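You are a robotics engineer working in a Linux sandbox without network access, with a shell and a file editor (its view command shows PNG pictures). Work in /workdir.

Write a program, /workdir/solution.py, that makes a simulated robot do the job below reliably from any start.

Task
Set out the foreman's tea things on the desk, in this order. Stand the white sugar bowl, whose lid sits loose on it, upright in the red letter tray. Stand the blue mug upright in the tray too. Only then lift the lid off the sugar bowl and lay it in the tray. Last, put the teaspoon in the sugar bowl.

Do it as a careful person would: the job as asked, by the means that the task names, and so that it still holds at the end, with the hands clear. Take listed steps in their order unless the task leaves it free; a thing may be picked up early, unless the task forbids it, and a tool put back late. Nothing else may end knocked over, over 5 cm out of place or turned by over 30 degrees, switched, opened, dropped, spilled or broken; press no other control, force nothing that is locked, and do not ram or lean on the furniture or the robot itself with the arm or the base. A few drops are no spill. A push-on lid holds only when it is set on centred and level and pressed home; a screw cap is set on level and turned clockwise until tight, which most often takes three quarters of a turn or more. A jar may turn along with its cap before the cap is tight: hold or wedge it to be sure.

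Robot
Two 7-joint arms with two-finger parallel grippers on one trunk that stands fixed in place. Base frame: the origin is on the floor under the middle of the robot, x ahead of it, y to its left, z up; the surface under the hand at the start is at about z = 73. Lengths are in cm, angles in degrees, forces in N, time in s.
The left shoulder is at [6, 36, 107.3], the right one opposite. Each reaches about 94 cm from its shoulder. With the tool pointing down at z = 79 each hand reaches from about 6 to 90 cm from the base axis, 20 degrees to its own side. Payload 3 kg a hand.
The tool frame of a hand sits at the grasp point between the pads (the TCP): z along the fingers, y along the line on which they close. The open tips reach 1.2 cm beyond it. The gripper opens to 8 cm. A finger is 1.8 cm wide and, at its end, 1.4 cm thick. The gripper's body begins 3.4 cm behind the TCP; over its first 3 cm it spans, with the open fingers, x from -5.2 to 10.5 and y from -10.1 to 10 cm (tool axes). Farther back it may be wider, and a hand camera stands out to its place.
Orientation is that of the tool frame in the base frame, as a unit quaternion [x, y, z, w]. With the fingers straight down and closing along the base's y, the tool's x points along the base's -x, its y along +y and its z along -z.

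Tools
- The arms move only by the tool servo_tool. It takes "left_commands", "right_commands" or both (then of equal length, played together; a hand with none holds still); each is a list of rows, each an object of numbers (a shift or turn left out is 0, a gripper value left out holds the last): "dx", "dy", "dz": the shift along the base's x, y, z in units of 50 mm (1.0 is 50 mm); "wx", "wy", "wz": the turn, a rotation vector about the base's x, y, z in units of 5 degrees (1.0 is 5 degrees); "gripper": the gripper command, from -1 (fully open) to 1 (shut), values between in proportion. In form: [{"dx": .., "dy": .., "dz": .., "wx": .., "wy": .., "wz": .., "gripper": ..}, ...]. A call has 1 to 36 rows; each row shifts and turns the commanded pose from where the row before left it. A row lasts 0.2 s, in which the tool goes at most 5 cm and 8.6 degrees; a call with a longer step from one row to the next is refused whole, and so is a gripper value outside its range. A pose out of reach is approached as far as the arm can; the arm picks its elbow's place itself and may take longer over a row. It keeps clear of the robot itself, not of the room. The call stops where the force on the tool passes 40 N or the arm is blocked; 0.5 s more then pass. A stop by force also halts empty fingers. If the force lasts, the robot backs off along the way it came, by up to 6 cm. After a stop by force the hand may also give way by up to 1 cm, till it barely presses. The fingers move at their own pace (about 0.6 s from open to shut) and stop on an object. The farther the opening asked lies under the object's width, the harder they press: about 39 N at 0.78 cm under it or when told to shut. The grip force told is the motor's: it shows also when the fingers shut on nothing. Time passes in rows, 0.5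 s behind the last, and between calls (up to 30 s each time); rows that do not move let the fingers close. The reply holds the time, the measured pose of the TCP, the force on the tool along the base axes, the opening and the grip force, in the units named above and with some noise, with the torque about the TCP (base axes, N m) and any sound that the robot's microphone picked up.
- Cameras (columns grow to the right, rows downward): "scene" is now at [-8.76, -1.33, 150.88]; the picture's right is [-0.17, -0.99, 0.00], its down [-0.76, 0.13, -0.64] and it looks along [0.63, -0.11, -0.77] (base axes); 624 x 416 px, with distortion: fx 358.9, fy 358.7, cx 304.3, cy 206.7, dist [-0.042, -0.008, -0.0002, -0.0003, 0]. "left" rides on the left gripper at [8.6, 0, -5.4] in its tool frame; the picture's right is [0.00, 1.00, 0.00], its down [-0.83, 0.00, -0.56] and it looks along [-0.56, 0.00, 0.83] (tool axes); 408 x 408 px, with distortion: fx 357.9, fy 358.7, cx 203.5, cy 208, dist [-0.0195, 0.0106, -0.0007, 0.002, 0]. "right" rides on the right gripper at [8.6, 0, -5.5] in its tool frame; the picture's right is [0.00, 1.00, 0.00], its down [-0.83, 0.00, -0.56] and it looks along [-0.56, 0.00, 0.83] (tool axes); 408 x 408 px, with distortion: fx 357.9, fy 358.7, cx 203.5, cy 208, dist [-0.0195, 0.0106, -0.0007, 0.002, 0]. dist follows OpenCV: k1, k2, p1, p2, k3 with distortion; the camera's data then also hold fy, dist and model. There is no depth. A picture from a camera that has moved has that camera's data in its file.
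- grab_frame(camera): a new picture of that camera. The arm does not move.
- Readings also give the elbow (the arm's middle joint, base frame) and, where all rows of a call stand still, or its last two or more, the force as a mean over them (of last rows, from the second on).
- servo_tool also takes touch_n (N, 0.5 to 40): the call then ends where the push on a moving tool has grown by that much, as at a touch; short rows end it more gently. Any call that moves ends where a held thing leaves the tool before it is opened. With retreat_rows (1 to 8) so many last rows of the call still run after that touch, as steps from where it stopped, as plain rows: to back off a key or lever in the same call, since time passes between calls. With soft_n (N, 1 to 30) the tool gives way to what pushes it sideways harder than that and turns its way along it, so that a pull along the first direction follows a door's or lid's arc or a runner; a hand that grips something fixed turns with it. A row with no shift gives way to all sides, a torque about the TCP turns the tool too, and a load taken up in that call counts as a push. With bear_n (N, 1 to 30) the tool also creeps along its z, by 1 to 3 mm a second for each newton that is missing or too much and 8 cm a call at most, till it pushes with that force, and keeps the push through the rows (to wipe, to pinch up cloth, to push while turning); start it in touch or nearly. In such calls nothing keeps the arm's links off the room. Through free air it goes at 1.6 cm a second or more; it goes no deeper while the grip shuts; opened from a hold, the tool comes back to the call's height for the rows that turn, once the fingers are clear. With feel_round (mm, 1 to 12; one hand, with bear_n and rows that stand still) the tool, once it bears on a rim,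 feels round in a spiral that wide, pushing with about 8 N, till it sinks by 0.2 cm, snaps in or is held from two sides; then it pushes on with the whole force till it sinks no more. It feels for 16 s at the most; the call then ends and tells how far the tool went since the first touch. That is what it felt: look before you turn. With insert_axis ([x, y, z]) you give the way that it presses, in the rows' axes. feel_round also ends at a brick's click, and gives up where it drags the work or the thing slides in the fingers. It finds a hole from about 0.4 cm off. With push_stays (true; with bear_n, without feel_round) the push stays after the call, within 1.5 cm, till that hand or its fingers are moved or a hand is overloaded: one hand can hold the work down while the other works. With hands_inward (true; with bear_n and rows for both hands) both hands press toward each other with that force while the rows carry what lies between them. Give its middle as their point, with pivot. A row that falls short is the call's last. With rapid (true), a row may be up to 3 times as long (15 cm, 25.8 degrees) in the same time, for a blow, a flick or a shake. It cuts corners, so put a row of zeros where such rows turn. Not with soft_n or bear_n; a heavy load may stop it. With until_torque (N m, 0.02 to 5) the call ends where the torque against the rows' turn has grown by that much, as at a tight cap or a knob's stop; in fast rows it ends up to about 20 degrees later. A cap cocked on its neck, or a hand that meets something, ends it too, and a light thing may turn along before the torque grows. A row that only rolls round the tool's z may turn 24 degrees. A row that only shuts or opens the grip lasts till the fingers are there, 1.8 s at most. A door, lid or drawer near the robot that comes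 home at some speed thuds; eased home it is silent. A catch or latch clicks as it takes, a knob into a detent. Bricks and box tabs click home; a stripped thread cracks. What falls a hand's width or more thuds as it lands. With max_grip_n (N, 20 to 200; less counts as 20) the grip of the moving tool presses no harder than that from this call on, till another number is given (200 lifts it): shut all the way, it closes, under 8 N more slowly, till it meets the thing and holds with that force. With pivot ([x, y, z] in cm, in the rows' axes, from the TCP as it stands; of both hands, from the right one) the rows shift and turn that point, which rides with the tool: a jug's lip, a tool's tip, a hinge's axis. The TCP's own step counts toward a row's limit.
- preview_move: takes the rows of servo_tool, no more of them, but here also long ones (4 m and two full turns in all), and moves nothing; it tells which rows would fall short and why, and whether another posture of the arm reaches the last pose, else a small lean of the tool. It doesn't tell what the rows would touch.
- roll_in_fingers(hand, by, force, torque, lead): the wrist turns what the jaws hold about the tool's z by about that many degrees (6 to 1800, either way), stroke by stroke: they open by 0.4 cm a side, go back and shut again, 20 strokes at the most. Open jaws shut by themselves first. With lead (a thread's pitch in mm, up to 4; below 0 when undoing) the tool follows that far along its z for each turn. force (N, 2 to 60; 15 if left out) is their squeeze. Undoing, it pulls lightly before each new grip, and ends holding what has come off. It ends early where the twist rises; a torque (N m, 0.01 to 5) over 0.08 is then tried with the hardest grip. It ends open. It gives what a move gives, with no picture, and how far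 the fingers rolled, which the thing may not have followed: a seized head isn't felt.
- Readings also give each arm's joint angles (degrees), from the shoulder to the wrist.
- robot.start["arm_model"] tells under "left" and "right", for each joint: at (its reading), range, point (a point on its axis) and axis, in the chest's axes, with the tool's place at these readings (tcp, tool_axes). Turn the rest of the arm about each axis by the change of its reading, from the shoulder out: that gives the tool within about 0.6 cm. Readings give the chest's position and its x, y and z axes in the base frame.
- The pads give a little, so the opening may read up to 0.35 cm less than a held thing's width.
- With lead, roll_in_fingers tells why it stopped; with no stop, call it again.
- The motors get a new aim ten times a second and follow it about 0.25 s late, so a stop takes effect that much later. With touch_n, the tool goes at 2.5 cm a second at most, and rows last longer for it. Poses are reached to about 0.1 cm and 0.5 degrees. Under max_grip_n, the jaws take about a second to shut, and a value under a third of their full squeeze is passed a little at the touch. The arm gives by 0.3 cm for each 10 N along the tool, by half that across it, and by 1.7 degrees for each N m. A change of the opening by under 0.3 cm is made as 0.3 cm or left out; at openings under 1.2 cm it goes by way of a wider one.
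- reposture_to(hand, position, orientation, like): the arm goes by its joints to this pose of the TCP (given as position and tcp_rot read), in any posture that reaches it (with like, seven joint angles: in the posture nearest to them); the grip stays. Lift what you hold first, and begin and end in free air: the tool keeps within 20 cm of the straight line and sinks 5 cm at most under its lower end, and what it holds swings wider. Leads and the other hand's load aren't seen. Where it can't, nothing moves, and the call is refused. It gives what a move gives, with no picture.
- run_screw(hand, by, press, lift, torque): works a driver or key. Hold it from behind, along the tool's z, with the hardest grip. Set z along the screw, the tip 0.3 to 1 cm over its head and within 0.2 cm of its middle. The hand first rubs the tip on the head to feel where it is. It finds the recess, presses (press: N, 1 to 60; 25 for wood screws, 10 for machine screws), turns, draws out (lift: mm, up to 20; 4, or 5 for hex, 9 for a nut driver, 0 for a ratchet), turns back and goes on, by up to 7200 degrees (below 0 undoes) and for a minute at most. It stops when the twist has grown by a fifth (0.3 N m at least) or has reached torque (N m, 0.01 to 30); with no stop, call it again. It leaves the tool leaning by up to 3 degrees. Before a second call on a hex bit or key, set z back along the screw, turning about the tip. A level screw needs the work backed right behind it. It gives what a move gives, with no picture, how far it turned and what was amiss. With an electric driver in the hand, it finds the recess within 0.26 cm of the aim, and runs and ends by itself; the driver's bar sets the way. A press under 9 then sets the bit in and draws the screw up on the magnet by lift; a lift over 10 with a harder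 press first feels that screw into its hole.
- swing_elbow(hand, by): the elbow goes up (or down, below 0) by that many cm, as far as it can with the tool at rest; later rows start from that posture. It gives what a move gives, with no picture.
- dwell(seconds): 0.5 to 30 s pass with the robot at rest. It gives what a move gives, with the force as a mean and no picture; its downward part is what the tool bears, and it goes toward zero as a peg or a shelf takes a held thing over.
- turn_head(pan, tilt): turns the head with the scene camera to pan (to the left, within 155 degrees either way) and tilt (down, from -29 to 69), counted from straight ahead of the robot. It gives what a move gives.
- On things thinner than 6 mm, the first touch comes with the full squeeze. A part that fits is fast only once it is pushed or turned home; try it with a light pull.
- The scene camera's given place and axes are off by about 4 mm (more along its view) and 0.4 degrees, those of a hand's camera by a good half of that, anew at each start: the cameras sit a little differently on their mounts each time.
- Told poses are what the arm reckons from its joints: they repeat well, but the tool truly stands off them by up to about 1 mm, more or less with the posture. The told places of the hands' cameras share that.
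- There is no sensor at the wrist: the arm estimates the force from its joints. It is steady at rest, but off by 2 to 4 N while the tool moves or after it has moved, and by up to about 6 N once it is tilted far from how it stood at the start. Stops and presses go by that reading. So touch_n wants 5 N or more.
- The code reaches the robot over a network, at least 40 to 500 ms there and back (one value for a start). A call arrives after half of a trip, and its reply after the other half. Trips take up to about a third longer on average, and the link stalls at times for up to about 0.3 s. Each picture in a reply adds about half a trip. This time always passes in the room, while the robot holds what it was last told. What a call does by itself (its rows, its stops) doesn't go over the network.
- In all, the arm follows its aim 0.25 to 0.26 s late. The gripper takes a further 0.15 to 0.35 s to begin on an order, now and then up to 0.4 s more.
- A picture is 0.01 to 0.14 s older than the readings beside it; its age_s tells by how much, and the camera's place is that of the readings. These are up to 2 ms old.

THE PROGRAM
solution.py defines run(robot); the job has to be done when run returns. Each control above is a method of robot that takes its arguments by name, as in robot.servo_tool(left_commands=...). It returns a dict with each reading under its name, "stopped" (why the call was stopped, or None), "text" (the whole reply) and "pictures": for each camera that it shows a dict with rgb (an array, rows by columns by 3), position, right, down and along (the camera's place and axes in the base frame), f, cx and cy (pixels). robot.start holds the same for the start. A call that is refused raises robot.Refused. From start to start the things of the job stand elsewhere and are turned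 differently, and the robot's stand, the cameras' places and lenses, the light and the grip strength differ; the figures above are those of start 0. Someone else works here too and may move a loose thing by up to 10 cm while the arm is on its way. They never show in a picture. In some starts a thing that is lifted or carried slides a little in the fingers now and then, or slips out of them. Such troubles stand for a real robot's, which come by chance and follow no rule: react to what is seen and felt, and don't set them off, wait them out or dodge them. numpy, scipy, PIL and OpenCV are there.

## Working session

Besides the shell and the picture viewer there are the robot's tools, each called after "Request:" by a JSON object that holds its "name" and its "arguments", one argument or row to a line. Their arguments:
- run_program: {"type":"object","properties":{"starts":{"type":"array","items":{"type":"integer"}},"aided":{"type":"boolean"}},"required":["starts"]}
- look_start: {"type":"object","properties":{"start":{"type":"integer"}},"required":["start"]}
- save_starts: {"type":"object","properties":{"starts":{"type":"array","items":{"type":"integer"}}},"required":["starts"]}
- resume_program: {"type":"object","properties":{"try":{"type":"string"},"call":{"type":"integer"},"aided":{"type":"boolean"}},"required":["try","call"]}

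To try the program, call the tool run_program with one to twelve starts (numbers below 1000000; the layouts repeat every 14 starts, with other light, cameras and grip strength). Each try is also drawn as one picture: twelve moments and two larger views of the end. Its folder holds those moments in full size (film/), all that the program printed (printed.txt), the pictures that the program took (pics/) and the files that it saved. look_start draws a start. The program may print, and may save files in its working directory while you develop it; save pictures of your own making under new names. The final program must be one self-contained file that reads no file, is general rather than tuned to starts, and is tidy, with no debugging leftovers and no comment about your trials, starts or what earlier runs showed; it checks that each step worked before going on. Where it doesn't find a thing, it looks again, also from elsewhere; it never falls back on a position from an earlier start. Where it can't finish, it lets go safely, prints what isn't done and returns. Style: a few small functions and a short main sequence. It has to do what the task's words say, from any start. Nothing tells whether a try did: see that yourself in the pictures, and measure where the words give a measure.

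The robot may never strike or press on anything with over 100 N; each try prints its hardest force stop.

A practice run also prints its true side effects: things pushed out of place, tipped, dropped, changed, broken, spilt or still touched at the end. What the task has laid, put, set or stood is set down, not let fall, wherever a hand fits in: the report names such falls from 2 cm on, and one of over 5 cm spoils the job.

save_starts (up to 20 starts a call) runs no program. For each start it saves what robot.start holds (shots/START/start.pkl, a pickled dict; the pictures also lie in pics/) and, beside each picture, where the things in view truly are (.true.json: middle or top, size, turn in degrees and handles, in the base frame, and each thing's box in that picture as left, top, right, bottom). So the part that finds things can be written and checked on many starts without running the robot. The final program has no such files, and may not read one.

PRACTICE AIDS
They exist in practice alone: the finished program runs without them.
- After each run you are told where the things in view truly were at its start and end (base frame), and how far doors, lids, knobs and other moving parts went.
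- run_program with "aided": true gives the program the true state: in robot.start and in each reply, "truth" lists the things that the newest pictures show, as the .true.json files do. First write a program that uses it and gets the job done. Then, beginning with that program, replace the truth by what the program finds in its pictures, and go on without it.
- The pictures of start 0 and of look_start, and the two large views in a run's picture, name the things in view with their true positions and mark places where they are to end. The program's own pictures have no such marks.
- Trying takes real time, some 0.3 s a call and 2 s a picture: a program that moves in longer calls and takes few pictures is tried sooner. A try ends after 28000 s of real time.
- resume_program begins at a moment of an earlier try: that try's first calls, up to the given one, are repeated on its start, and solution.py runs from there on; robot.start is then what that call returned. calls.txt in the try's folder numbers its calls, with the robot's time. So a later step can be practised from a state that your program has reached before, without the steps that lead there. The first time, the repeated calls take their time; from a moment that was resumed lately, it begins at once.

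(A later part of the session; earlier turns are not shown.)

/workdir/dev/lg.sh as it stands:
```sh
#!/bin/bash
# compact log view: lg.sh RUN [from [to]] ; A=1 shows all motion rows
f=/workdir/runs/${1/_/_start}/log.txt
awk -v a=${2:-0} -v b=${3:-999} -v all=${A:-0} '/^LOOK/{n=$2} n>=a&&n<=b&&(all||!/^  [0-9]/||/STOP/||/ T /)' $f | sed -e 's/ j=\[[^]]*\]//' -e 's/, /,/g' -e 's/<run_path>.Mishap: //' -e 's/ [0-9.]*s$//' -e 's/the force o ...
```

Request:
{"name": "run_program", "arguments": {
  "starts": [48,32,30,46,51,52],
  "aided": true
}}

```text
start 48: the program ran to its end; ended at 984 s after 404 calls; force stops 0; side effects: none; picture: runs/025_start48/film.png
truly, at the start (base frame, cm): sugar bowl middle [73.0, 8.0, 76.2], turned 180.0 degrees; card tray top [69.2, -20.1, 73.4], turned 85.0 degrees; mug middle [67.3, 37.7, 77.7], turned -2.0 degrees; sugar bowl lid middle [73.0, 8.0, 80.6], turned 180.0 degrees; teaspoon middle [81.6, 32.2, 73.7], turned -5.0 degrees; letter tray middle [69.2, -20.1, 76.2], turned 85.0 degrees
truly, at the end (base frame, cm): sugar bowl middle [59.9, -19.6, 76.6], turned -134.0 degrees; card tray top [69.2, -20.1, 73.4], turned 85.0 degrees; mug middle [71.3, -14.1, 78.1], turned 16.0 degrees; sugar bowl lid middle [74.8, -26.8, 75.2], turned -115.0 degrees; teaspoon middle [62.5, -18.8, 79.2], turned -140.0 degrees
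truly, parts that move: monitor power button slides from 0 (shut) to 2 (open) mm: -0 at the start, -0 to -0 on the way, -0 at the end; top foremans desk drawer slides from 0 (shut) to 525 (open) mm: 0 at the start, 0 to 0 on the way, 0 at the end; desk phone zero key slides from 0 (shut) to 2 (open) mm: -0 at the start, -0 to -0 on the way, -0 at the end; middle foremans desk drawer slides from 0 (shut) to 525 (open) mm: 0 at the start, 0 to 0 on the way, 0 at the end; desk phone nine key slides from 0 (shut) to 2 (open) mm: -0 at the start, -0 to -0 on the way, -0 at the end
spoon: the spoon is not to be seen
spoon: the spoon is not to be seen
spoon: the spoon is not to be seen
spoon: the spoon is not to be seen
spoon: the spoon is not to be seen
spoon: the spoon is not to be seen
spoon: the spoon is not to be seen
search: the arm fell short
spoon: the spoon is not to be seen
spoon: the spoon is not to be seen
Not done: the teaspoon is not in the sugar bowl

start 32: the program ran to its end; ended at 261 s after 135 calls; force stops 0; side effects: none; picture: runs/025_start32/film.png
truly, at the start (base frame, cm): sugar bowl middle [73.0, 13.0, 76.2], turned 180.0 degrees; card tray top [70.9, -12.6, 73.4], turned 84.0 degrees; mug middle [91.3, 24.2, 77.7], turned 107.0 degrees; sugar bowl lid middle [73.0, 13.0, 80.6], turned 180.0 degrees; teaspoon middle [60.2, 8.0, 73.7], turned -164.0 degrees; letter tray middle [70.9, -12.6, 76.2], turned 84.0 degrees
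truly, at the end (base frame, cm): sugar bowl middle [61.4, -11.8, 76.6], turned 99.0 degrees; card tray top [70.9, -12.6, 73.4], turned 84.0 degrees; mug middle [74.3, -6.9, 78.1], turned 18.0 degrees; sugar bowl lid middle [73.3, -19.0, 75.2], turned 125.0 degrees; teaspoon middle [60.8, -14.4, 79.2], turned 96.0 degrees
truly, parts that move: monitor power button slides from 0 (shut) to 2 (open) mm: -0 at the start, -0 to -0 on the way, -0 at the end; top foremans desk drawer slides from 0 (shut) to 525 (open) mm: 0 at the start, 0 to 0 on the way, 0 at the end; desk phone zero key slides from 0 (shut) to 2 (open) mm: -0 at the start, -0 to -0 on the way, -0 at the end; middle foremans desk drawer slides from 0 (shut) to 525 (open) mm: 0 at the start, 0 to 0 on the way, 0 at the end

start 30: the program ran to its end; ended at 247 s after 131 calls; force stops 0; side effects: none; picture: runs/025_start30/film.png
truly, at the start (base frame, cm): sugar bowl middle [73.0, 13.0, 76.2], turned 180.0 degrees; card tray top [71.5, -30.0, 73.4], turned 13.0 degrees; mug middle [88.1, 41.1, 77.7], turned -106.0 degrees; sugar bowl lid middle [73.0, 13.0, 80.6], turned 180.0 degrees; teaspoon middle [60.4, 47.1, 73.7], turned -102.0 degrees; letter tray middle [71.5, -30.0, 76.2], turned 13.0 degrees
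truly, at the end (base frame, cm): sugar bowl middle [74.7, -19.7, 76.6], turned -161.0 degrees; card tray top [71.5, -30.0, 73.4], turned 13.0 degrees; mug middle [63.3, -23.7, 78.1], turned -106.0 degrees; sugar bowl lid middle [75.9, -35.1, 75.2], turned 178.0 degrees; teaspoon middle [75.9, -17.6, 79.0], turned -121.0 degrees
truly, parts that move: monitor power button slides from 0 (shut) to 2 (open) mm: -0 at the start, -0 to -0 on the way, -0 at the end; top foremans desk drawer slides from 0 (shut) to 525 (open) mm: 0 at the start, 0 to 0 on the way, 0 at the end; middle foremans desk drawer slides from 0 (shut) to 525 (open) mm: 0 at the start, 0 to 0 on the way, 0 at the end; desk phone zero key slides from 0 (shut) to 2 (open) mm: -0 at the start, -0 to -0 on the way, -0 at the end; desk phone nine key slides from 0 (shut) to 2 (open) mm: -0 at the start, -0 to -0 on the way, -0 at the end

start 46: the program ran to its end; ended at 353 s after 189 calls; force stops 0; side effects: none; picture: runs/025_start46/film.png
truly, at the start (base frame, cm): sugar bowl middle [73.0, 13.0, 76.2], turned 180.0 degrees; card tray top [70.9, -12.6, 73.4], turned 84.0 degrees; mug middle [91.3, 24.2, 77.7], turned 107.0 degrees; sugar bowl lid middle [73.0, 13.0, 80.6], turned 180.0 degrees; teaspoon middle [60.2, 8.0, 73.7], turned -164.0 degrees; letter tray middle [70.9, -12.6, 76.2], turned 84.0 degrees
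truly, at the end (base frame, cm): sugar bowl middle [61.3, -12.0, 76.6], turned 94.0 degrees; card tray top [70.9, -12.6, 73.4], turned 84.0 degrees; mug middle [70.7, -7.6, 78.1], turned 150.0 degrees; sugar bowl lid middle [76.2, -19.3, 75.2], turned 66.0 degrees; teaspoon middle [61.3, -14.5, 79.0], turned 96.0 degrees
truly, parts that move: monitor power button slides from 0 (shut) to 2 (open) mm: -0 at the start, -0 to -0 on the way, -0 at the end; top foremans desk drawer slides from 0 (shut) to 525 (open) mm: 0 at the start, 0 to 0 on the way, 0 at the end; desk phone zero key slides from 0 (shut) to 2 (open) mm: -0 at the start, -0 to -0 on the way, -0 at the end; middle foremans desk drawer slides from 0 (shut) to 525 (open) mm: 0 at the start, 0 to 0 on the way, 0 at the end
bowl: it slid in the fingers

start 51: the program ran to its end; ended at 238 s after 113 calls; force stops 0; side effects: none; picture: runs/025_start51/film.png
truly, at the start (base frame, cm): sugar bowl middle [73.0, 8.0, 76.2], turned 180.0 degrees; card tray top [69.0, -13.8, 73.4], turned 86.0 degrees; mug middle [73.4, 20.1, 77.7], turned 86.0 degrees; sugar bowl lid middle [73.0, 8.0, 80.6], turned 180.0 degrees; teaspoon middle [79.0, 34.8, 73.7], turned 3.0 degrees; letter tray middle [69.0, -13.8, 76.2], turned 86.0 degrees
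truly, at the end (base frame, cm): sugar bowl middle [59.7, -12.4, 76.6], turned 21.0 degrees; card tray top [69.0, -13.8, 73.4], turned 86.0 degrees; mug middle [70.9, -7.7, 78.1], turned 22.0 degrees; sugar bowl lid middle [74.6, -20.1, 75.2], turned 27.0 degrees; teaspoon middle [58.0, -14.2, 79.1], turned 30.0 degrees
truly, parts that move: monitor power button slides from 0 (shut) to 2 (open) mm: -0 at the start, -0 to -0 on the way, -0 at the end; top foremans desk drawer slides from 0 (shut) to 525 (open) mm: 0 at the start, 0 to 0 on the way, 0 at the end; middle foremans desk drawer slides from 0 (shut) to 525 (open) mm: 0 at the start, 0 to 0 on the way, 0 at the end

start 52: the program ran to its end; ended at 250 s after 112 calls; force stops 0; side effects: none; picture: runs/025_start52/film.png
truly, at the start (base frame, cm): sugar bowl middle [73.0, 8.0, 76.2], turned 180.0 degrees; card tray top [67.6, -31.7, 73.4], turned 15.0 degrees; mug middle [92.3, 32.9, 77.7], turned -98.0 degrees; sugar bowl lid middle [73.0, 8.0, 80.6], turned 180.0 degrees; teaspoon middle [58.5, 27.5, 73.7], turned 120.0 degrees; letter tray middle [67.6, -31.7, 76.2], turned 15.0 degrees
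truly, at the end (base frame, cm): sugar bowl middle [70.8, -21.2, 76.6], turned -161.0 degrees; card tray top [67.6, -31.7, 73.4], turned 15.0 degrees; mug middle [59.3, -25.5, 78.1], turned -112.0 degrees; sugar bowl lid middle [72.3, -36.9, 75.2], turned 179.0 degrees; teaspoon middle [71.6, -23.8, 79.1], turned 127.0 degrees
truly, parts that move: monitor power button slides from 0 (shut) to 2 (open) mm: -0 at the start, -0 to -0 on the way, -0 at the end; top foremans desk drawer slides from 0 (shut) to 525 (open) mm: 0 at the start, 0 to 0 on the way, 0 at the end; middle foremans desk drawer slides from 0 (shut) to 525 (open) mm: 0 at the start, 0 to 0 on the way, 0 at the end; desk phone zero key slides from 0 (shut) to 2 (open) mm: -0 at the start, -0 to -0 on the way, -0 at the end; desk phone nine key slides from 0 (shut) to 2 (open) mm: -0 at the start, -0 to -0 on the way, -0 at the end
```

```bash
cd /workdir; grep -h ELBOW runs/025_start48/log.txt | head -4 | sed 's/\.0//g'; dev/lg.sh 025_48 19 34 | grep -v '^ELBOW' | tail -42; grep -B3 'fell short' runs/025_start48/log.txt | cut -c1-200; python3 - <<'E'
import glob,re,numpy as np
for f in sorted(glob.glob('runs/025*/log.txt')):
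    J={'l':[],'r':[]}
    for l in open(f):
        m=re.match(r'  [\d.]+ ([lr]) n=.* j=(\[.*?\])',l)
        if m: J[m[1]].append(eval(m[2]))
    print(f[5:-8],*[f"{k}: |j1| {np.abs(np.array(v)[:,0]).max():3d} j2 {np.array(v)[:,1].min():4d}..{np.array(v)[:,1].max():3d} |j3| {np.abs(np.array(v)[:,2]).max():3d}  " for k,v in J.items()])
E
```

```text
ELBOW right [4, -37, -20, 150, -13, 66, -7] -> [-6, -35, -11, 150, -7, 65, -12] [40, -47, 108, 0, -0, 0] 1.5 None
ELBOW right [11, -3, 17, 109, 1, 74, 28] -> [11, -3, 17, 109, 1, 74, 28] [54, -10.1, 116, 0, -0, 0] 1.3 None
ELBOW left [18, -41, -32, 149, -22, 68, 1] -> [3, -36, -19, 150, -12, 66, -8] [40.1, 47, 107.9, -0.3, -0.2, 0.1] 1.6 None
ELBOW left [28, -46, -40, 149, -30, 72, 8] -> [1, -36, -17, 150, -12, 65, -8] [40, 47, 107.9, 0, -0, 0.6] 1.9 None
LOOK 19
PLAN lid right c=-1.6 h=0 g=[59.9,-19.6,82.6,0.0,0.0] r=[74.7,-26.8,76.8,80.0,0.0] goal=[74.7,-26.8,73.4],80
HELD lid [74.8,-26.8,76.8] -115.0 tilt 1 foot 74.9
  192.3 r n=13 T [74.74,-26.81,78.47,79.7,-0.16,-0.01] F=[0.1,0.0,0.0] w=1.89  
HELD lid [74.9,-26.8,75.2] -115.0 tilt 0 foot 73.4
  195.5 r n=12 T [74.82,-26.84,76.89,79.7,-0.13,-0.34] F=[-0.7,-1.1,0.4] w=1.89 STOP touch
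RELEASE lid
HELD lid [74.8,-26.8,75.2] -115.0 tilt 0 foot 73.4
LOOK 20 0.6s | mug q0.48 e=[-0.01,-0.2] 1 | lid q0.56 e=[-0.16,-0.01]
LOOK 21
PLAN spoon left c=8.4 h=1 g=[79.0,32.4,74.4,-25.3,22.0] r=[63.2,-17.7,82.3,-150.0,-34.0] goal=[63.0,-17.8,79.5],210
LOOK 22 1.5s | spoon q0.27 e=[-0.28,-0.03] 0
PLAN spoon left c=6.2 h=1 g=[78.9,32.4,74.4,-25.0,22.0] r=[63.2,-17.7,82.3,-150.0,-34.0] goal=[63.0,-17.8,79.5],210
LOOK 23 1.3s | spoon q0.26 e=[0.23,-0.06] -0
PLAN spoon left c=6.5 h=1 g=[79.4,32.4,74.4,-25.3,22.0] r=[63.2,-17.7,82.3,-150.0,-34.0] goal=[63.0,-17.8,79.5],210
  226.2 l n=7 T [79.36,32.35,74.8,-25.35,22.03,0.83] F=[-0.8,-1.7,-1.2] w=8.0  
  228.5 l n=6 T [79.33,32.37,74.52,-25.14,22.14,0.33] F=[0.5,-1.1,-0.8] w=8.0 STOP touch
MOVED spoon [81.6,32.2,73.7] -5.0 -> [81.6,32.0,73.7] -7.0 tilt 18
MOVED spoon [81.6,32.0,73.7] -7.0 -> [81.6,31.6,74.1] -16.0 tilt 92
HELD spoon [81.5,31.6,75.6] -15.0 tilt 92 foot 73.5
PLAN spoon left c=6.2 h=1 g=[79.4,32.4,74.4,-5.3,22.0] r=[63.2,-17.7,82.3,-150.0,-34.0] goal=[63.0,-17.8,79.5],210
HELD spoon [62.4,-18.6,88.2] -135.0 tilt 99 foot 81.9
HELD spoon [62.4,-18.6,88.3] -135.0 tilt 99 foot 81.9
LOOK 24 0.3s | mug q0.47 e=[0.23,0.09] 1
PLAN spoon left c=3.7 h=1 g=[79.4,32.4,74.4,-5.3,22.0] r=[63.2,-17.7,82.3,-150.0,-34.0] goal=[63.0,-17.8,79.5],210
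HELD spoon [62.5,-18.6,81.7] -135.0 tilt 99 foot 75.3
  246.8 l n=14 T [63.23,-17.86,83.86,-150.2,-34.18,-0.05] F=[0.0,0.0,-0.5] w=0.2  
HELD spoon [62.5,-18.6,79.8] -135.0 tilt 99 foot 73.4
  250.4 l n=12 T [63.28,-17.8,81.92,-150.21,-34.08,-0.08] F=[-0.3,-0.3,-0.3] w=0.2 STOP touch
RELEASE spoon
HELD spoon [62.5,-18.8,79.2] -140.0 tilt 47 foot 73.6
LOOK 25 1.0s | mug q0.44 e=[0.08,0.15] 1 | lid q0.54 e=[-0.16,-0.01] | bowl q0.60 e=[-0.02,0.07]
LOOK 26 1.8s LOST ['spoon']
LOOK 27 2.2s | mug q0.41 e=[-0.03,-0.0] 1 | tray q0.38 e=[0.07,-0.21] -0 | bowl q0.69 e=[-0.18,-0.01] | lid q0.56 e=[-0.16,-0.09] LOST ['spoon']
LOOK 28 1.2s LOST ['spoon']
LOOK 29 1.1s LOST ['spoon']
LOOK 30 1.7s LOST ['spoon']
LOOK 31 1.7s LOST ['spoon']
LOOK 32 1.2s LOST ['spoon']
LOOK 33 2.4s LOST ['spoon']
LOOK 34 1.3s LOST ['spoon']
LOOK 106 2.1s LOST ['spoon']
  808.6 l n=9  [39.85, 47.17, 107.65, 0.23, -0.11, 0.11] F=[0.5, -0.6, -0.6] w=7.96 j=[-12, -35, -6, 151, -4, 64, -15]  
  812.5 r n=11  [54.06, -10.79, 116.12, 0.34, 0.46, 0.34] F=[-1.4, -0.2, 0.9] w=4.59 j=[6, -4, 21, 110, 2, 74, 26]  
MISHAP <run_path>.Mishap: the arm fell short
025_start30 l: |j1|  68 j2  -49.. 61 |j3|  43   r: |j1|  33 j2  -36.. 66 |j3|  31  
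025_start32 l: |j1|  36 j2  -37.. 70 |j3|  44   r: |j1|  14 j2  -36.. 52 |j3|  18  
025_start46 l: |j1|  49 j2  -42.. 69 |j3|  36   r: |j1|  18 j2  -37.. 55 |j3|  21  
025_start48 l: |j1|  58 j2  -46.. 62 |j3|  40   r: |j1|  23 j2  -37.. 50 |j3|  27  
025_start51 l: |j1|  24 j2  -36.. 61 |j3|  46   r: |j1|  19 j2  -37.. 52 |j3|  20  
025_start52 l: |j1|  67 j2  -39.. 67 |j3|  27   r: |j1|  31 j2  -36.. 78 |j3|  41  
```

```bash
cd /workdir; ls; wc -l src/*.py; cat src/a_shapes.py src/b_vision.py
```

```text
build.sh
dev
pics
runs
shots
solution.py
src
start0
  125 src/a_shapes.py
  255 src/b_vision.py
  181 src/c_hands.py
  194 src/d_plan.py
  382 src/e_job.py
 1137 total
"""Sets out the tea things: sugar bowl and mug into the tray, lid off, teaspoon in.

The things are found by fitting their known shapes to the colours in the pictures. Each
move is planned over a height map of the desk, and is checked by touch and by a new look.
Lengths are in cm and angles in degrees. A hand's pose is [x, y, z, yaw, tilt, roll]: at
zero angles the fingers point down and the camera is on the robot's side; a positive tilt
swings the fingers away from the camera's side.
"""
from collections import Counter, namedtuple
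from contextlib import suppress
from copy import copy
from dataclasses import dataclass, replace
from itertools import product

import cv2
import numpy as np
from scipy.spatial.transform import Rotation

DESK = 73.0
TRAY_FLOOR = DESK + 0.4
TRAY_HALF = np.array([12.0, 16.5])
LID_SEAT = 5.8
BOWL_SHOULDER = 5.15


class Mishap(Exception):
    """Something went otherwise than planned; the step can be tried again."""


# ---------------------------------------------------------------- shapes

def rings(*profile, count=32):
    """Points of a round body, from (radius, height) pairs."""
    a = np.linspace(0, 2 * np.pi, count, endpoint=False)
    return np.vstack([np.c_[r * np.cos(a), r * np.sin(a), np.full(count, z)] for r, z in profile])


def block(xs, ys, zs):
    return np.array(list(product(xs, ys, zs)), float)


def strip(*path):
    """Pieces of a bent strip in the xz plane, from (x, z, half width, half thickness)."""
    cuts = [block((x - t, x + t), (-w, w), (z - t, z + t)) for x, z, w, t in path]
    return [np.vstack(pair) for pair in zip(cuts, cuts[1:])]


MUG_HANDLE = strip((3.9, 8.1, .55, .25), (5.4, 8.3, .55, .25), (6.7, 7.25, .55, .25), (7.15, 5.9, .55, .25),
                   (6.85, 4.45, .55, .25), (5.75, 2.8, .55, .25), (4, 1.7, .55, .25))
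BOWL_BODY = [rings((2.9, 0), (3.6, 1), (4.2, 2), (4.47, 3.2), (4.3, 4.2), (3.9, 5.5)), rings((3.93, 5.5), (3.93, 6.4))]
LID_TOP = [rings((3.9, 0.7), (3.8, 0.9), (1, 1.8)), rings((0.6, 2.3), (1.1, 2.9), (0.55, 3.5))]
SPOON_HANDLE = strip((-6.9, .15, .25, .06), (-6.3, .15, .45, .06), (-5, .1, .46, .06), (-2, .6, .24, .06),
                     (1.2, 1.2, .18, .06), (2.7, 1.2, .34, .06))
SPOON_SCOOP = rings((1, 0.95), (0.6, 0.35)) * (2.3, 1.45, 1) + (4.7, 0, 0)
TRAY_WALLS = [block((-12.6, -12.3), (-17.1, 17.1), (0, 6.3)), block((12.3, 12.6), (-17.1, 17.1), (0, 6.3)),
              block((-12.6, 12.6), (16.8, 17.1), (0, 6.3)), block((-12.6, 12.6), (-17.1, -16.8), (0, 0.9)),
              block((-12.6, -9.8), (-17.1, -16.8), (0, 6.3)), block((9.8, 12.6), (-17.1, -16.8), (0, 6.3))]

# Each shape is a list of layers, the topmost first; a layer is a colour and its convex parts.
SHAPES = {
    "tray": [("red", [block((-12.4, 12.4), (-16.9, 16.9), (0, 0.4)), *TRAY_WALLS])],
    "mug": [("shaded", [rings((3.8, 9.5))]), ("blue", [rings((3.65, 0), (3.75, 0.4), (3.9, 9.45)), *MUG_HANDLE])],
    "bowl": [("shaded", [rings((3.53, 6.45))]), ("shaded", BOWL_BODY)],
    "lidded bowl": [("white", [part + (0, 0, LID_SEAT) for part in LID_TOP]), ("shaded", BOWL_BODY)],
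    "lid": [("white", [*LID_TOP, rings((3.3, 0), (3.3, 0.7))])],
    "spoon": [("metal", [SPOON_SCOOP, *SPOON_HANDLE])],
    "leaning spoon": [("metal", SPOON_HANDLE)],
}


def turned(points, yaw):
    """Points turned about the vertical; both arguments may be arrays."""
    c, s = np.cos(np.radians(yaw)), np.sin(np.radians(yaw))
    x, y, z = np.moveaxis(np.asarray(points, float), -1, 0)
    return np.stack(np.broadcast_arrays(c * x - s * y, s * x + c * y, z), -1)


@dataclass(frozen=True)
class Thing:
    """A shape at a place (the middle of its foot); pitch lowers its +x end."""
    shape: str
    place: np.ndarray
    yaw: float = 0.0
    pitch: float = 0.0
    seen_from: float = np.inf

    @property
    def name(self):
        return self.shape.split()[-1]

    def turn(self):
        return Rotation.from_euler("ZY", (self.yaw, self.pitch), degrees=True).as_matrix()

    def layers(self):
        turn = self.turn()
        return [(colour, [part @ turn.T + self.place for part in parts]) for colour, parts in SHAPES[self.shape]]

    def parts(self):
        return [part for _, parts in self.layers() for part in parts]

    def points(self):
        return np.vstack(self.parts())

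    def shifted(self, dx, dy, dyaw=0.0):
        return replace(self, place=self.place + (dx, dy, 0), yaw=self.yaw + dyaw)


def lid_on(bowl):
    return Thing("lid", bowl.place + (0, 0, LID_SEAT))


def in_tray(tray, thing):
    return np.all(np.abs(turned(thing.place - tray.place, -tray.yaw)[:2]) < TRAY_HALF)


def closed_walls(tray):
    """The tray's walls, with its open side taken as shut."""
    return tray.parts()[1:4] + tray.shifted(0, 0, 180).parts()[3:4]


def walls_between(tray, eye, place):
    """The tray's walls that may hide the place from the eye."""
    eye, place = turned([eye - tray.place, place - tray.place], -tray.yaw)
    nearest = [np.clip(place, wall.min(0), wall.max(0)) for wall in TRAY_WALLS]
    return [wall for wall, spot in zip(tray.parts()[1:], nearest) if (eye - spot)[:2] @ (place - spot)[:2] < 0]


# ---------------------------------------------------------------- seeing

CELL = 0.25
GRID = np.stack(np.meshgrid(np.arange(15, 125, CELL), np.arange(-90, 100, CELL), [0.0],
                            indexing="ij"), -1)[:, :, 0]
WORK_AREA = (GRID[..., 0] > 48) & (GRID[..., 0] < 101)
GOOD_FIT = {"tray": 0.8, "mug": 0.8, "bowl": 0.6, "lidded bowl": 0.6, "lid": 0.8, "spoon": 0.6, "leaning spoon": 0.47}


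def on_grid(points):
    """The grid's column and row for each point."""
    return (points[..., 1::-1] - GRID[0, 0, 1::-1]) / CELL


def fill(image, corners, value):
    hull = cv2.convexHull(np.clip(corners * 16, -1e5, 1e5).round().astype(np.int32))
    cv2.fillConvexPoly(image, hull, value, cv2.LINE_8, 4)


def pick(image, pixels):
    """The image's values at these columns and rows, and 0 outside of it."""
    column, row = np.moveaxis(np.round(pixels).astype(np.int32), -1, 0)
    inside = (column >= 0) & (column < image.shape[1]) & (row >= 0) & (row < image.shape[0])
    return image[row * inside, column * inside] * inside


def disc(radius):
    size = 2 * int(round(radius)) + 1
    return cv2.getStructuringElement(cv2.MORPH_ELLIPSE, (size, size))


def ramp(value, middle, width):
    return np.clip((value - middle) / width, -1, 1)


def sort_colours(logs, scale):
    """For each colour a map from -1 (not it) to 1 (it); scale is in pixels per cm."""
    light, redness, blueness = logs[..., 1], logs[..., 0] - logs[..., 1], logs[..., 2] - logs[..., 1]
    wood, red = (redness > 0.15) & (redness < 0.48) & (blueness < -0.03), redness > 0.56
    pale = light - 2.5 * np.minimum(redness, 0.42) - 2 * np.maximum(blueness, 0)
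    white = ramp(pale, np.median(pale[wood | red] if (wood | red).any() else pale) + 0.55, 0.2)
    blue, wood = ramp(blueness, 0.11, 0.09), wood & (white < 0)
    broad = np.ones((int(3.4 * scale) | 1,) * 2, np.uint8)
    narrow = (np.maximum(cv2.morphologyEx(light, cv2.MORPH_BLACKHAT, broad),
                         cv2.morphologyEx(light, cv2.MORPH_TOPHAT, broad)) / 0.6
              + cv2.morphologyEx(np.minimum(redness, 0.5), cv2.MORPH_BLACKHAT, broad) / 0.16)
    return {"wood": np.float32(wood), "white": white, "blue": blue,
            "shaded": np.maximum(np.maximum(white, ramp(-redness, -0.16, 0.06)), -0.3) - np.maximum(blue, 0) * 2,
            "red": ramp(redness, 0.56, 0.1) * (wood | (redness > 0.48)), "metal": ramp(narrow, 1.1, 0.6)}


def find_edges(image, strong):
    """A complex map of edges: its size tells how clear the edge is, its angle twice the slope's direction."""
    slopes = cv2.Sobel(image, -1, 1, 0, scale=1 / 8) + 1j * cv2.Sobel(image, -1, 0, 1, scale=1 / 8)
    edges = np.sum(np.atleast_3d(slopes) ** 2, axis=-1)
    return edges * np.tanh(np.sqrt(np.abs(edges)) / strong) / (np.abs(edges) + 1e-9)


def blurred(edges, width):
    return cv2.GaussianBlur(edges.real, (0, 0), width) + 1j * cv2.GaussianBlur(edges.imag, (0, 0), width)


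def outline(mask):
    """The pixels on the mask's outline, and the edge that is to be expected at each."""
    loops = [loop[:, 0] for loop in cv2.findContours(mask, cv2.RETR_LIST, cv2.CHAIN_APPROX_NONE)[0]]
    loops.append(np.zeros((0, 2), int))
    along = np.vstack([np.roll(loop, 3, 0) - np.roll(loop, -3, 0) for loop in loops]) @ (1, 1j)
    return np.vstack(loops), -along ** 2 / (np.abs(along) ** 2 + 1e-9)


class View:
    """A picture with its camera, its colour maps and the pixels that nothing known hides."""

    def __init__(self, picture, offset):
        self.rgb = np.asarray(picture["rgb"], np.uint8)
        self.axes = Rotation.from_matrix([picture[k] for k in ("right", "down", "along")]).as_matrix()
        self.eye = picture["position"] + offset @ self.axes
        self.focal = np.array([picture["f"], picture.get("fy", picture["f"])], float)
        self.centre = np.array([picture["cx"], picture["cy"]], float)
        self.dist = np.array(picture.get("dist", np.zeros(5)), float)
        self.clear = np.pad(np.ones(np.subtract(self.rgb.shape[:2], 4), np.uint8), 2)
        self.scale = self.focal[0] / max(self.eye[2] - DESK, 14)
        self.logs = np.log(cv2.GaussianBlur(self.rgb.astype(np.float32), (0, 0), 0.8) + 10)
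        self.colours = sort_colours(self.logs, self.scale)
        edges = find_edges(self.logs, 0.08)
        self.edges = 0.6 * blurred(edges, 0.6) + 0.6 * blurred(edges, 0.15 * self.scale)

    def project(self, points):
        q = (points - self.eye) @ self.axes.T
        x, y = np.moveaxis(np.clip(q[..., :2] / np.maximum(q[..., 2:], 0.5), -4, 4), -1, 0)
        k1, k2, p1, p2, k3 = self.dist
        r2 = np.minimum(x * x + y * y, 1.6)
        gain = 1 + r2 * (k1 + r2 * (k2 + r2 * k3))
        return np.stack([x * gain + 2 * p1 * x * y + p2 * (r2 + 2 * x * x),
                         y * gain + p1 * (r2 + 2 * y * y) + 2 * p2 * x * y], -1) * self.focal + self.centre

    def flatten(self, image, height):
        """The image as it lies on the level plane at that height, on the desk's grid."""
        pixels = self.project(GRID + (0, 0, height)).astype(np.float32)
        return cv2.remap(np.float32(image), pixels, None, cv2.INTER_LINEAR)

    def cover(self, parts):
        mask = np.zeros_like(self.clear)
        for part in parts:
            fill(mask, self.project(part), 1)
        return mask

    def without(self, parts, margin=4):
        view = copy(self)
        view.clear = self.clear & (1 - cv2.dilate(self.cover(parts), disc(margin)))
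        return view

    def share(self, thing):
        """How much of the thing is in sight."""
        return pick(self.clear, self.project(thing.points())).mean()

    def distance(self, thing):
        return np.linalg.norm(thing.place - self.eye)

    def matches(self, thing):
        """For each layer of the thing the evidence and length of its outline, then of its colour and area."""
        free, rows = self.clear, []
        for colour, parts in thing.layers():
            mask = self.cover(parts)
            pixels, expected = outline(mask)
            found = np.real(pick(self.edges, pixels) * expected.conj())[pick(free, pixels) > 0]
            area = cv2.countNonZero(mask & free)
            rows.append((found.sum(), len(found), cv2.mean(self.colours[colour], mask & free)[0] * area, area))
            free = free & (1 - mask)
        return np.array(rows)

    def score(self, thing):
        edge, _, colour, _ = self.matches(thing).sum(0)
        return edge + 0.4 * colour / self.scale

    def unrest(self, thing):
        """How full of edges the ground round the thing is."""
        mask, scale = self.cover(thing.parts()), self.focal[0] / self.distance(thing)
        ring = cv2.dilate(mask, disc(2 * scale)) - cv2.dilate(mask, disc(0.7 * scale))
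        return cv2.mean(np.abs(self.edges), ring & self.clear)[0]

    def quality(self, thing):
        """Above 0 where the thing has its outline and its colours; a lying spoon also needs calm ground round it."""
        edge, length, colour, area = self.matches(thing).T
        quality = edge.sum() / (length.sum() + 1) + np.min(colour / (area + 1)) / 4 - GOOD_FIT[thing.shape]
        if thing.shape == "spoon":
            quality -= 4 * max(self.unrest(thing) - 0.35, 0)
        return quality


def climb(view, thing, step=0.3):
    """Shifts and turns the thing until it explains the picture best."""
    spin = {"tray": 3.0, "mug": 15.0, "spoon": 8.0}.get(thing.shape)
    moves = [(1, 0, 0), (-1, 0, 0), (0, 1, 0), (0, -1, 0)]
    if spin:
        moves += [(0, 0, spin), (0, 0, -spin)]
        moves += [(*turned((0, side, 0), thing.yaw)[:2], way * spin) for side in (-.5, .5) for way in (-1, 1)]
    best = view.score(thing)
    while step > 0.02:
        trials = [thing.shifted(*np.multiply(move, step)) for move in moves]
        scores = [view.score(trial) for trial in trials]
        if max(scores) > best:
            best, thing = max(scores), trials[int(np.argmax(scores))]
        else:
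            step /= 2
    return thing


def refine(view, thing):
    """The best fit near the thing; the mug's handle and the tray's opening are looked for all round."""
    long, wide, step = {"tray": (4, 4, 0.8), "spoon": (5, 2, 0.4)}.get(thing.shape, (2, 2, 0.45))
    shifts = turned(block(range(-long, long + 1), range(-wide, wide + 1), [0]) * step, thing.yaw)
    thing = climb(view, max((thing.shifted(*shift) for shift in shifts), key=view.score), step * 0.7)
    turns = {"mug": range(12, 349, 8), "tray": [180]}.get(thing.shape)
    if turns:
        other = climb(view, max((thing.shifted(0, 0, turn) for turn in turns), key=view.score))
        if view.score(other) > 1.02 * view.score(thing):
            return other
    return thing


def stencil(shape, yaw, reach):
    """Weights for the colour and the edges of the shape's topmost layer, as seen from above."""
    foot = np.zeros((2 * reach + 1,) * 2, np.uint8)
    for part in Thing(shape, np.zeros(3), yaw).layers()[0][1]:
        fill(foot, part[:, 1::-1] / CELL + reach, 1)
    rim = cv2.dilate(foot, disc(7)) - cv2.dilate(foot, disc(2))
    pixels, expected = outline(foot)
    edges = np.zeros(foot.shape, complex)
    edges[pixels[:, 1], pixels[:, 0]] = expected / len(expected)
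    return np.float32(np.dstack([(foot / foot.sum() - rim / rim.sum()) / 2, edges.real, edges.imag]))


def guesses(view, shape):
    """The places and turns where the shape's topmost layer best matches the flattened picture."""
    colour, parts = SHAPES[shape][0]
    height = DESK + (3 if shape == "tray" else np.median(parts[0][:, 2]))
    clear = view.flatten(cv2.erode(view.clear, disc(3)), height)
    edges = blurred(find_edges(view.flatten(view.logs, height), 0.12), 0.7) * clear
    tint = view.flatten(np.maximum(view.colours[colour], 0), height) * clear
    reach = int(np.linalg.norm(np.vstack(parts)[:, :2], axis=1).max() / CELL) + 8
    left, top, wide, high = cv2.boundingRect(np.uint8(WORK_AREA & (clear > 0)))
    if not wide:
        return
    flat = np.pad(np.float32(np.dstack([tint, edges.real, edges.imag])), ((reach,), (reach,), (0,)))
    flat = flat[top:top + high + 2 * reach, left:left + wide + 2 * reach]
    yaws = {"spoon": range(0, 360, 5), "tray": range(0, 180, 6)}.get(shape, [0])
    matches = np.array([cv2.matchTemplate(flat, stencil(shape, yaw, reach), cv2.TM_CCORR) for yaw in yaws])
    places = GRID[top:top + high, left:left + wide] + (0, 0, DESK)
    for _ in range(1 if shape == "tray" else 3):
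        turn, row, column = np.unravel_index(np.argmax(matches), matches.shape)
        if matches[turn, row, column] > 0.3:
            yield Thing(shape, places[row, column], yaws[turn])
        matches[:, np.linalg.norm(places - places[row, column], axis=-1) < 4] = 0


def detect(view, shape, tray):
    """Fits of the shape anywhere in the view, standing on the desk or in the tray."""
    for thing in guesses(view, shape):
        if tray and shape != "tray" and in_tray(tray, thing):
            thing = replace(thing, place=np.r_[thing.place[:2], TRAY_FLOOR])
        thing = refine(view, thing)
        if view.share(thing) > (0.6 if shape == "tray" else 0.8):
            yield thing


def with_true_lid(view, bowl):
    """The bowl with or without its lid, as the inner edge of its rim tells."""
    edge, length, _, _ = view.matches(climb(view, replace(bowl, shape="bowl")))[0]
    return climb(view, replace(bowl, shape="bowl" if edge > 0.6 * length else "lidded bowl"))


def leaning_spoon(view, bowl):
    """The best fit of the handle of a spoon that rests in the bowl."""
    def best(yaws, sides, pitches):
        return max((Thing("leaning spoon", bowl.place + turned((-3.3, side, 5.4), yaw), yaw, pitch)
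                    for yaw, side, pitch in product(yaws, sides, pitches)), key=view.score)

    rough = best(range(0, 360, 3), (-0.7, 0, 0.7), [46])
    return best(rough.yaw + np.arange(-9, 10, 1.5), np.arange(-1, 1.1, 0.2), (42, 46, 50))


def find_pads(before, view, near):
    """The pixel at the tip of the dark pads that have shut between the views, and half of their width."""
    column, row = np.round(near).astype(int)
    change = np.minimum(np.abs(view.logs - before.logs).sum(2), 0.6)[row - 35:row + 40, column - 42:column + 43]
    top = row - 35 + np.argmax(np.gradient(change.mean(1)))
    slope = np.gradient(np.log(view.rgb[top + 10:top + 40, :, 1].mean(0) + 4))
    middles, reach = column + np.arange(-25, 25, 0.25), np.arange(26, 42, 0.25)
    left, right = (np.interp(middles[:, None] + side * reach, np.arange(len(slope)), side * slope) for side in (-1, 1))
    mirrored = np.maximum(left, 0) * np.maximum(right, 0) + 1e-9
    best = np.argmax(mirrored.sum(1))
    return np.array([middles[best], top]), np.average(reach, weights=mirrored[best])
```

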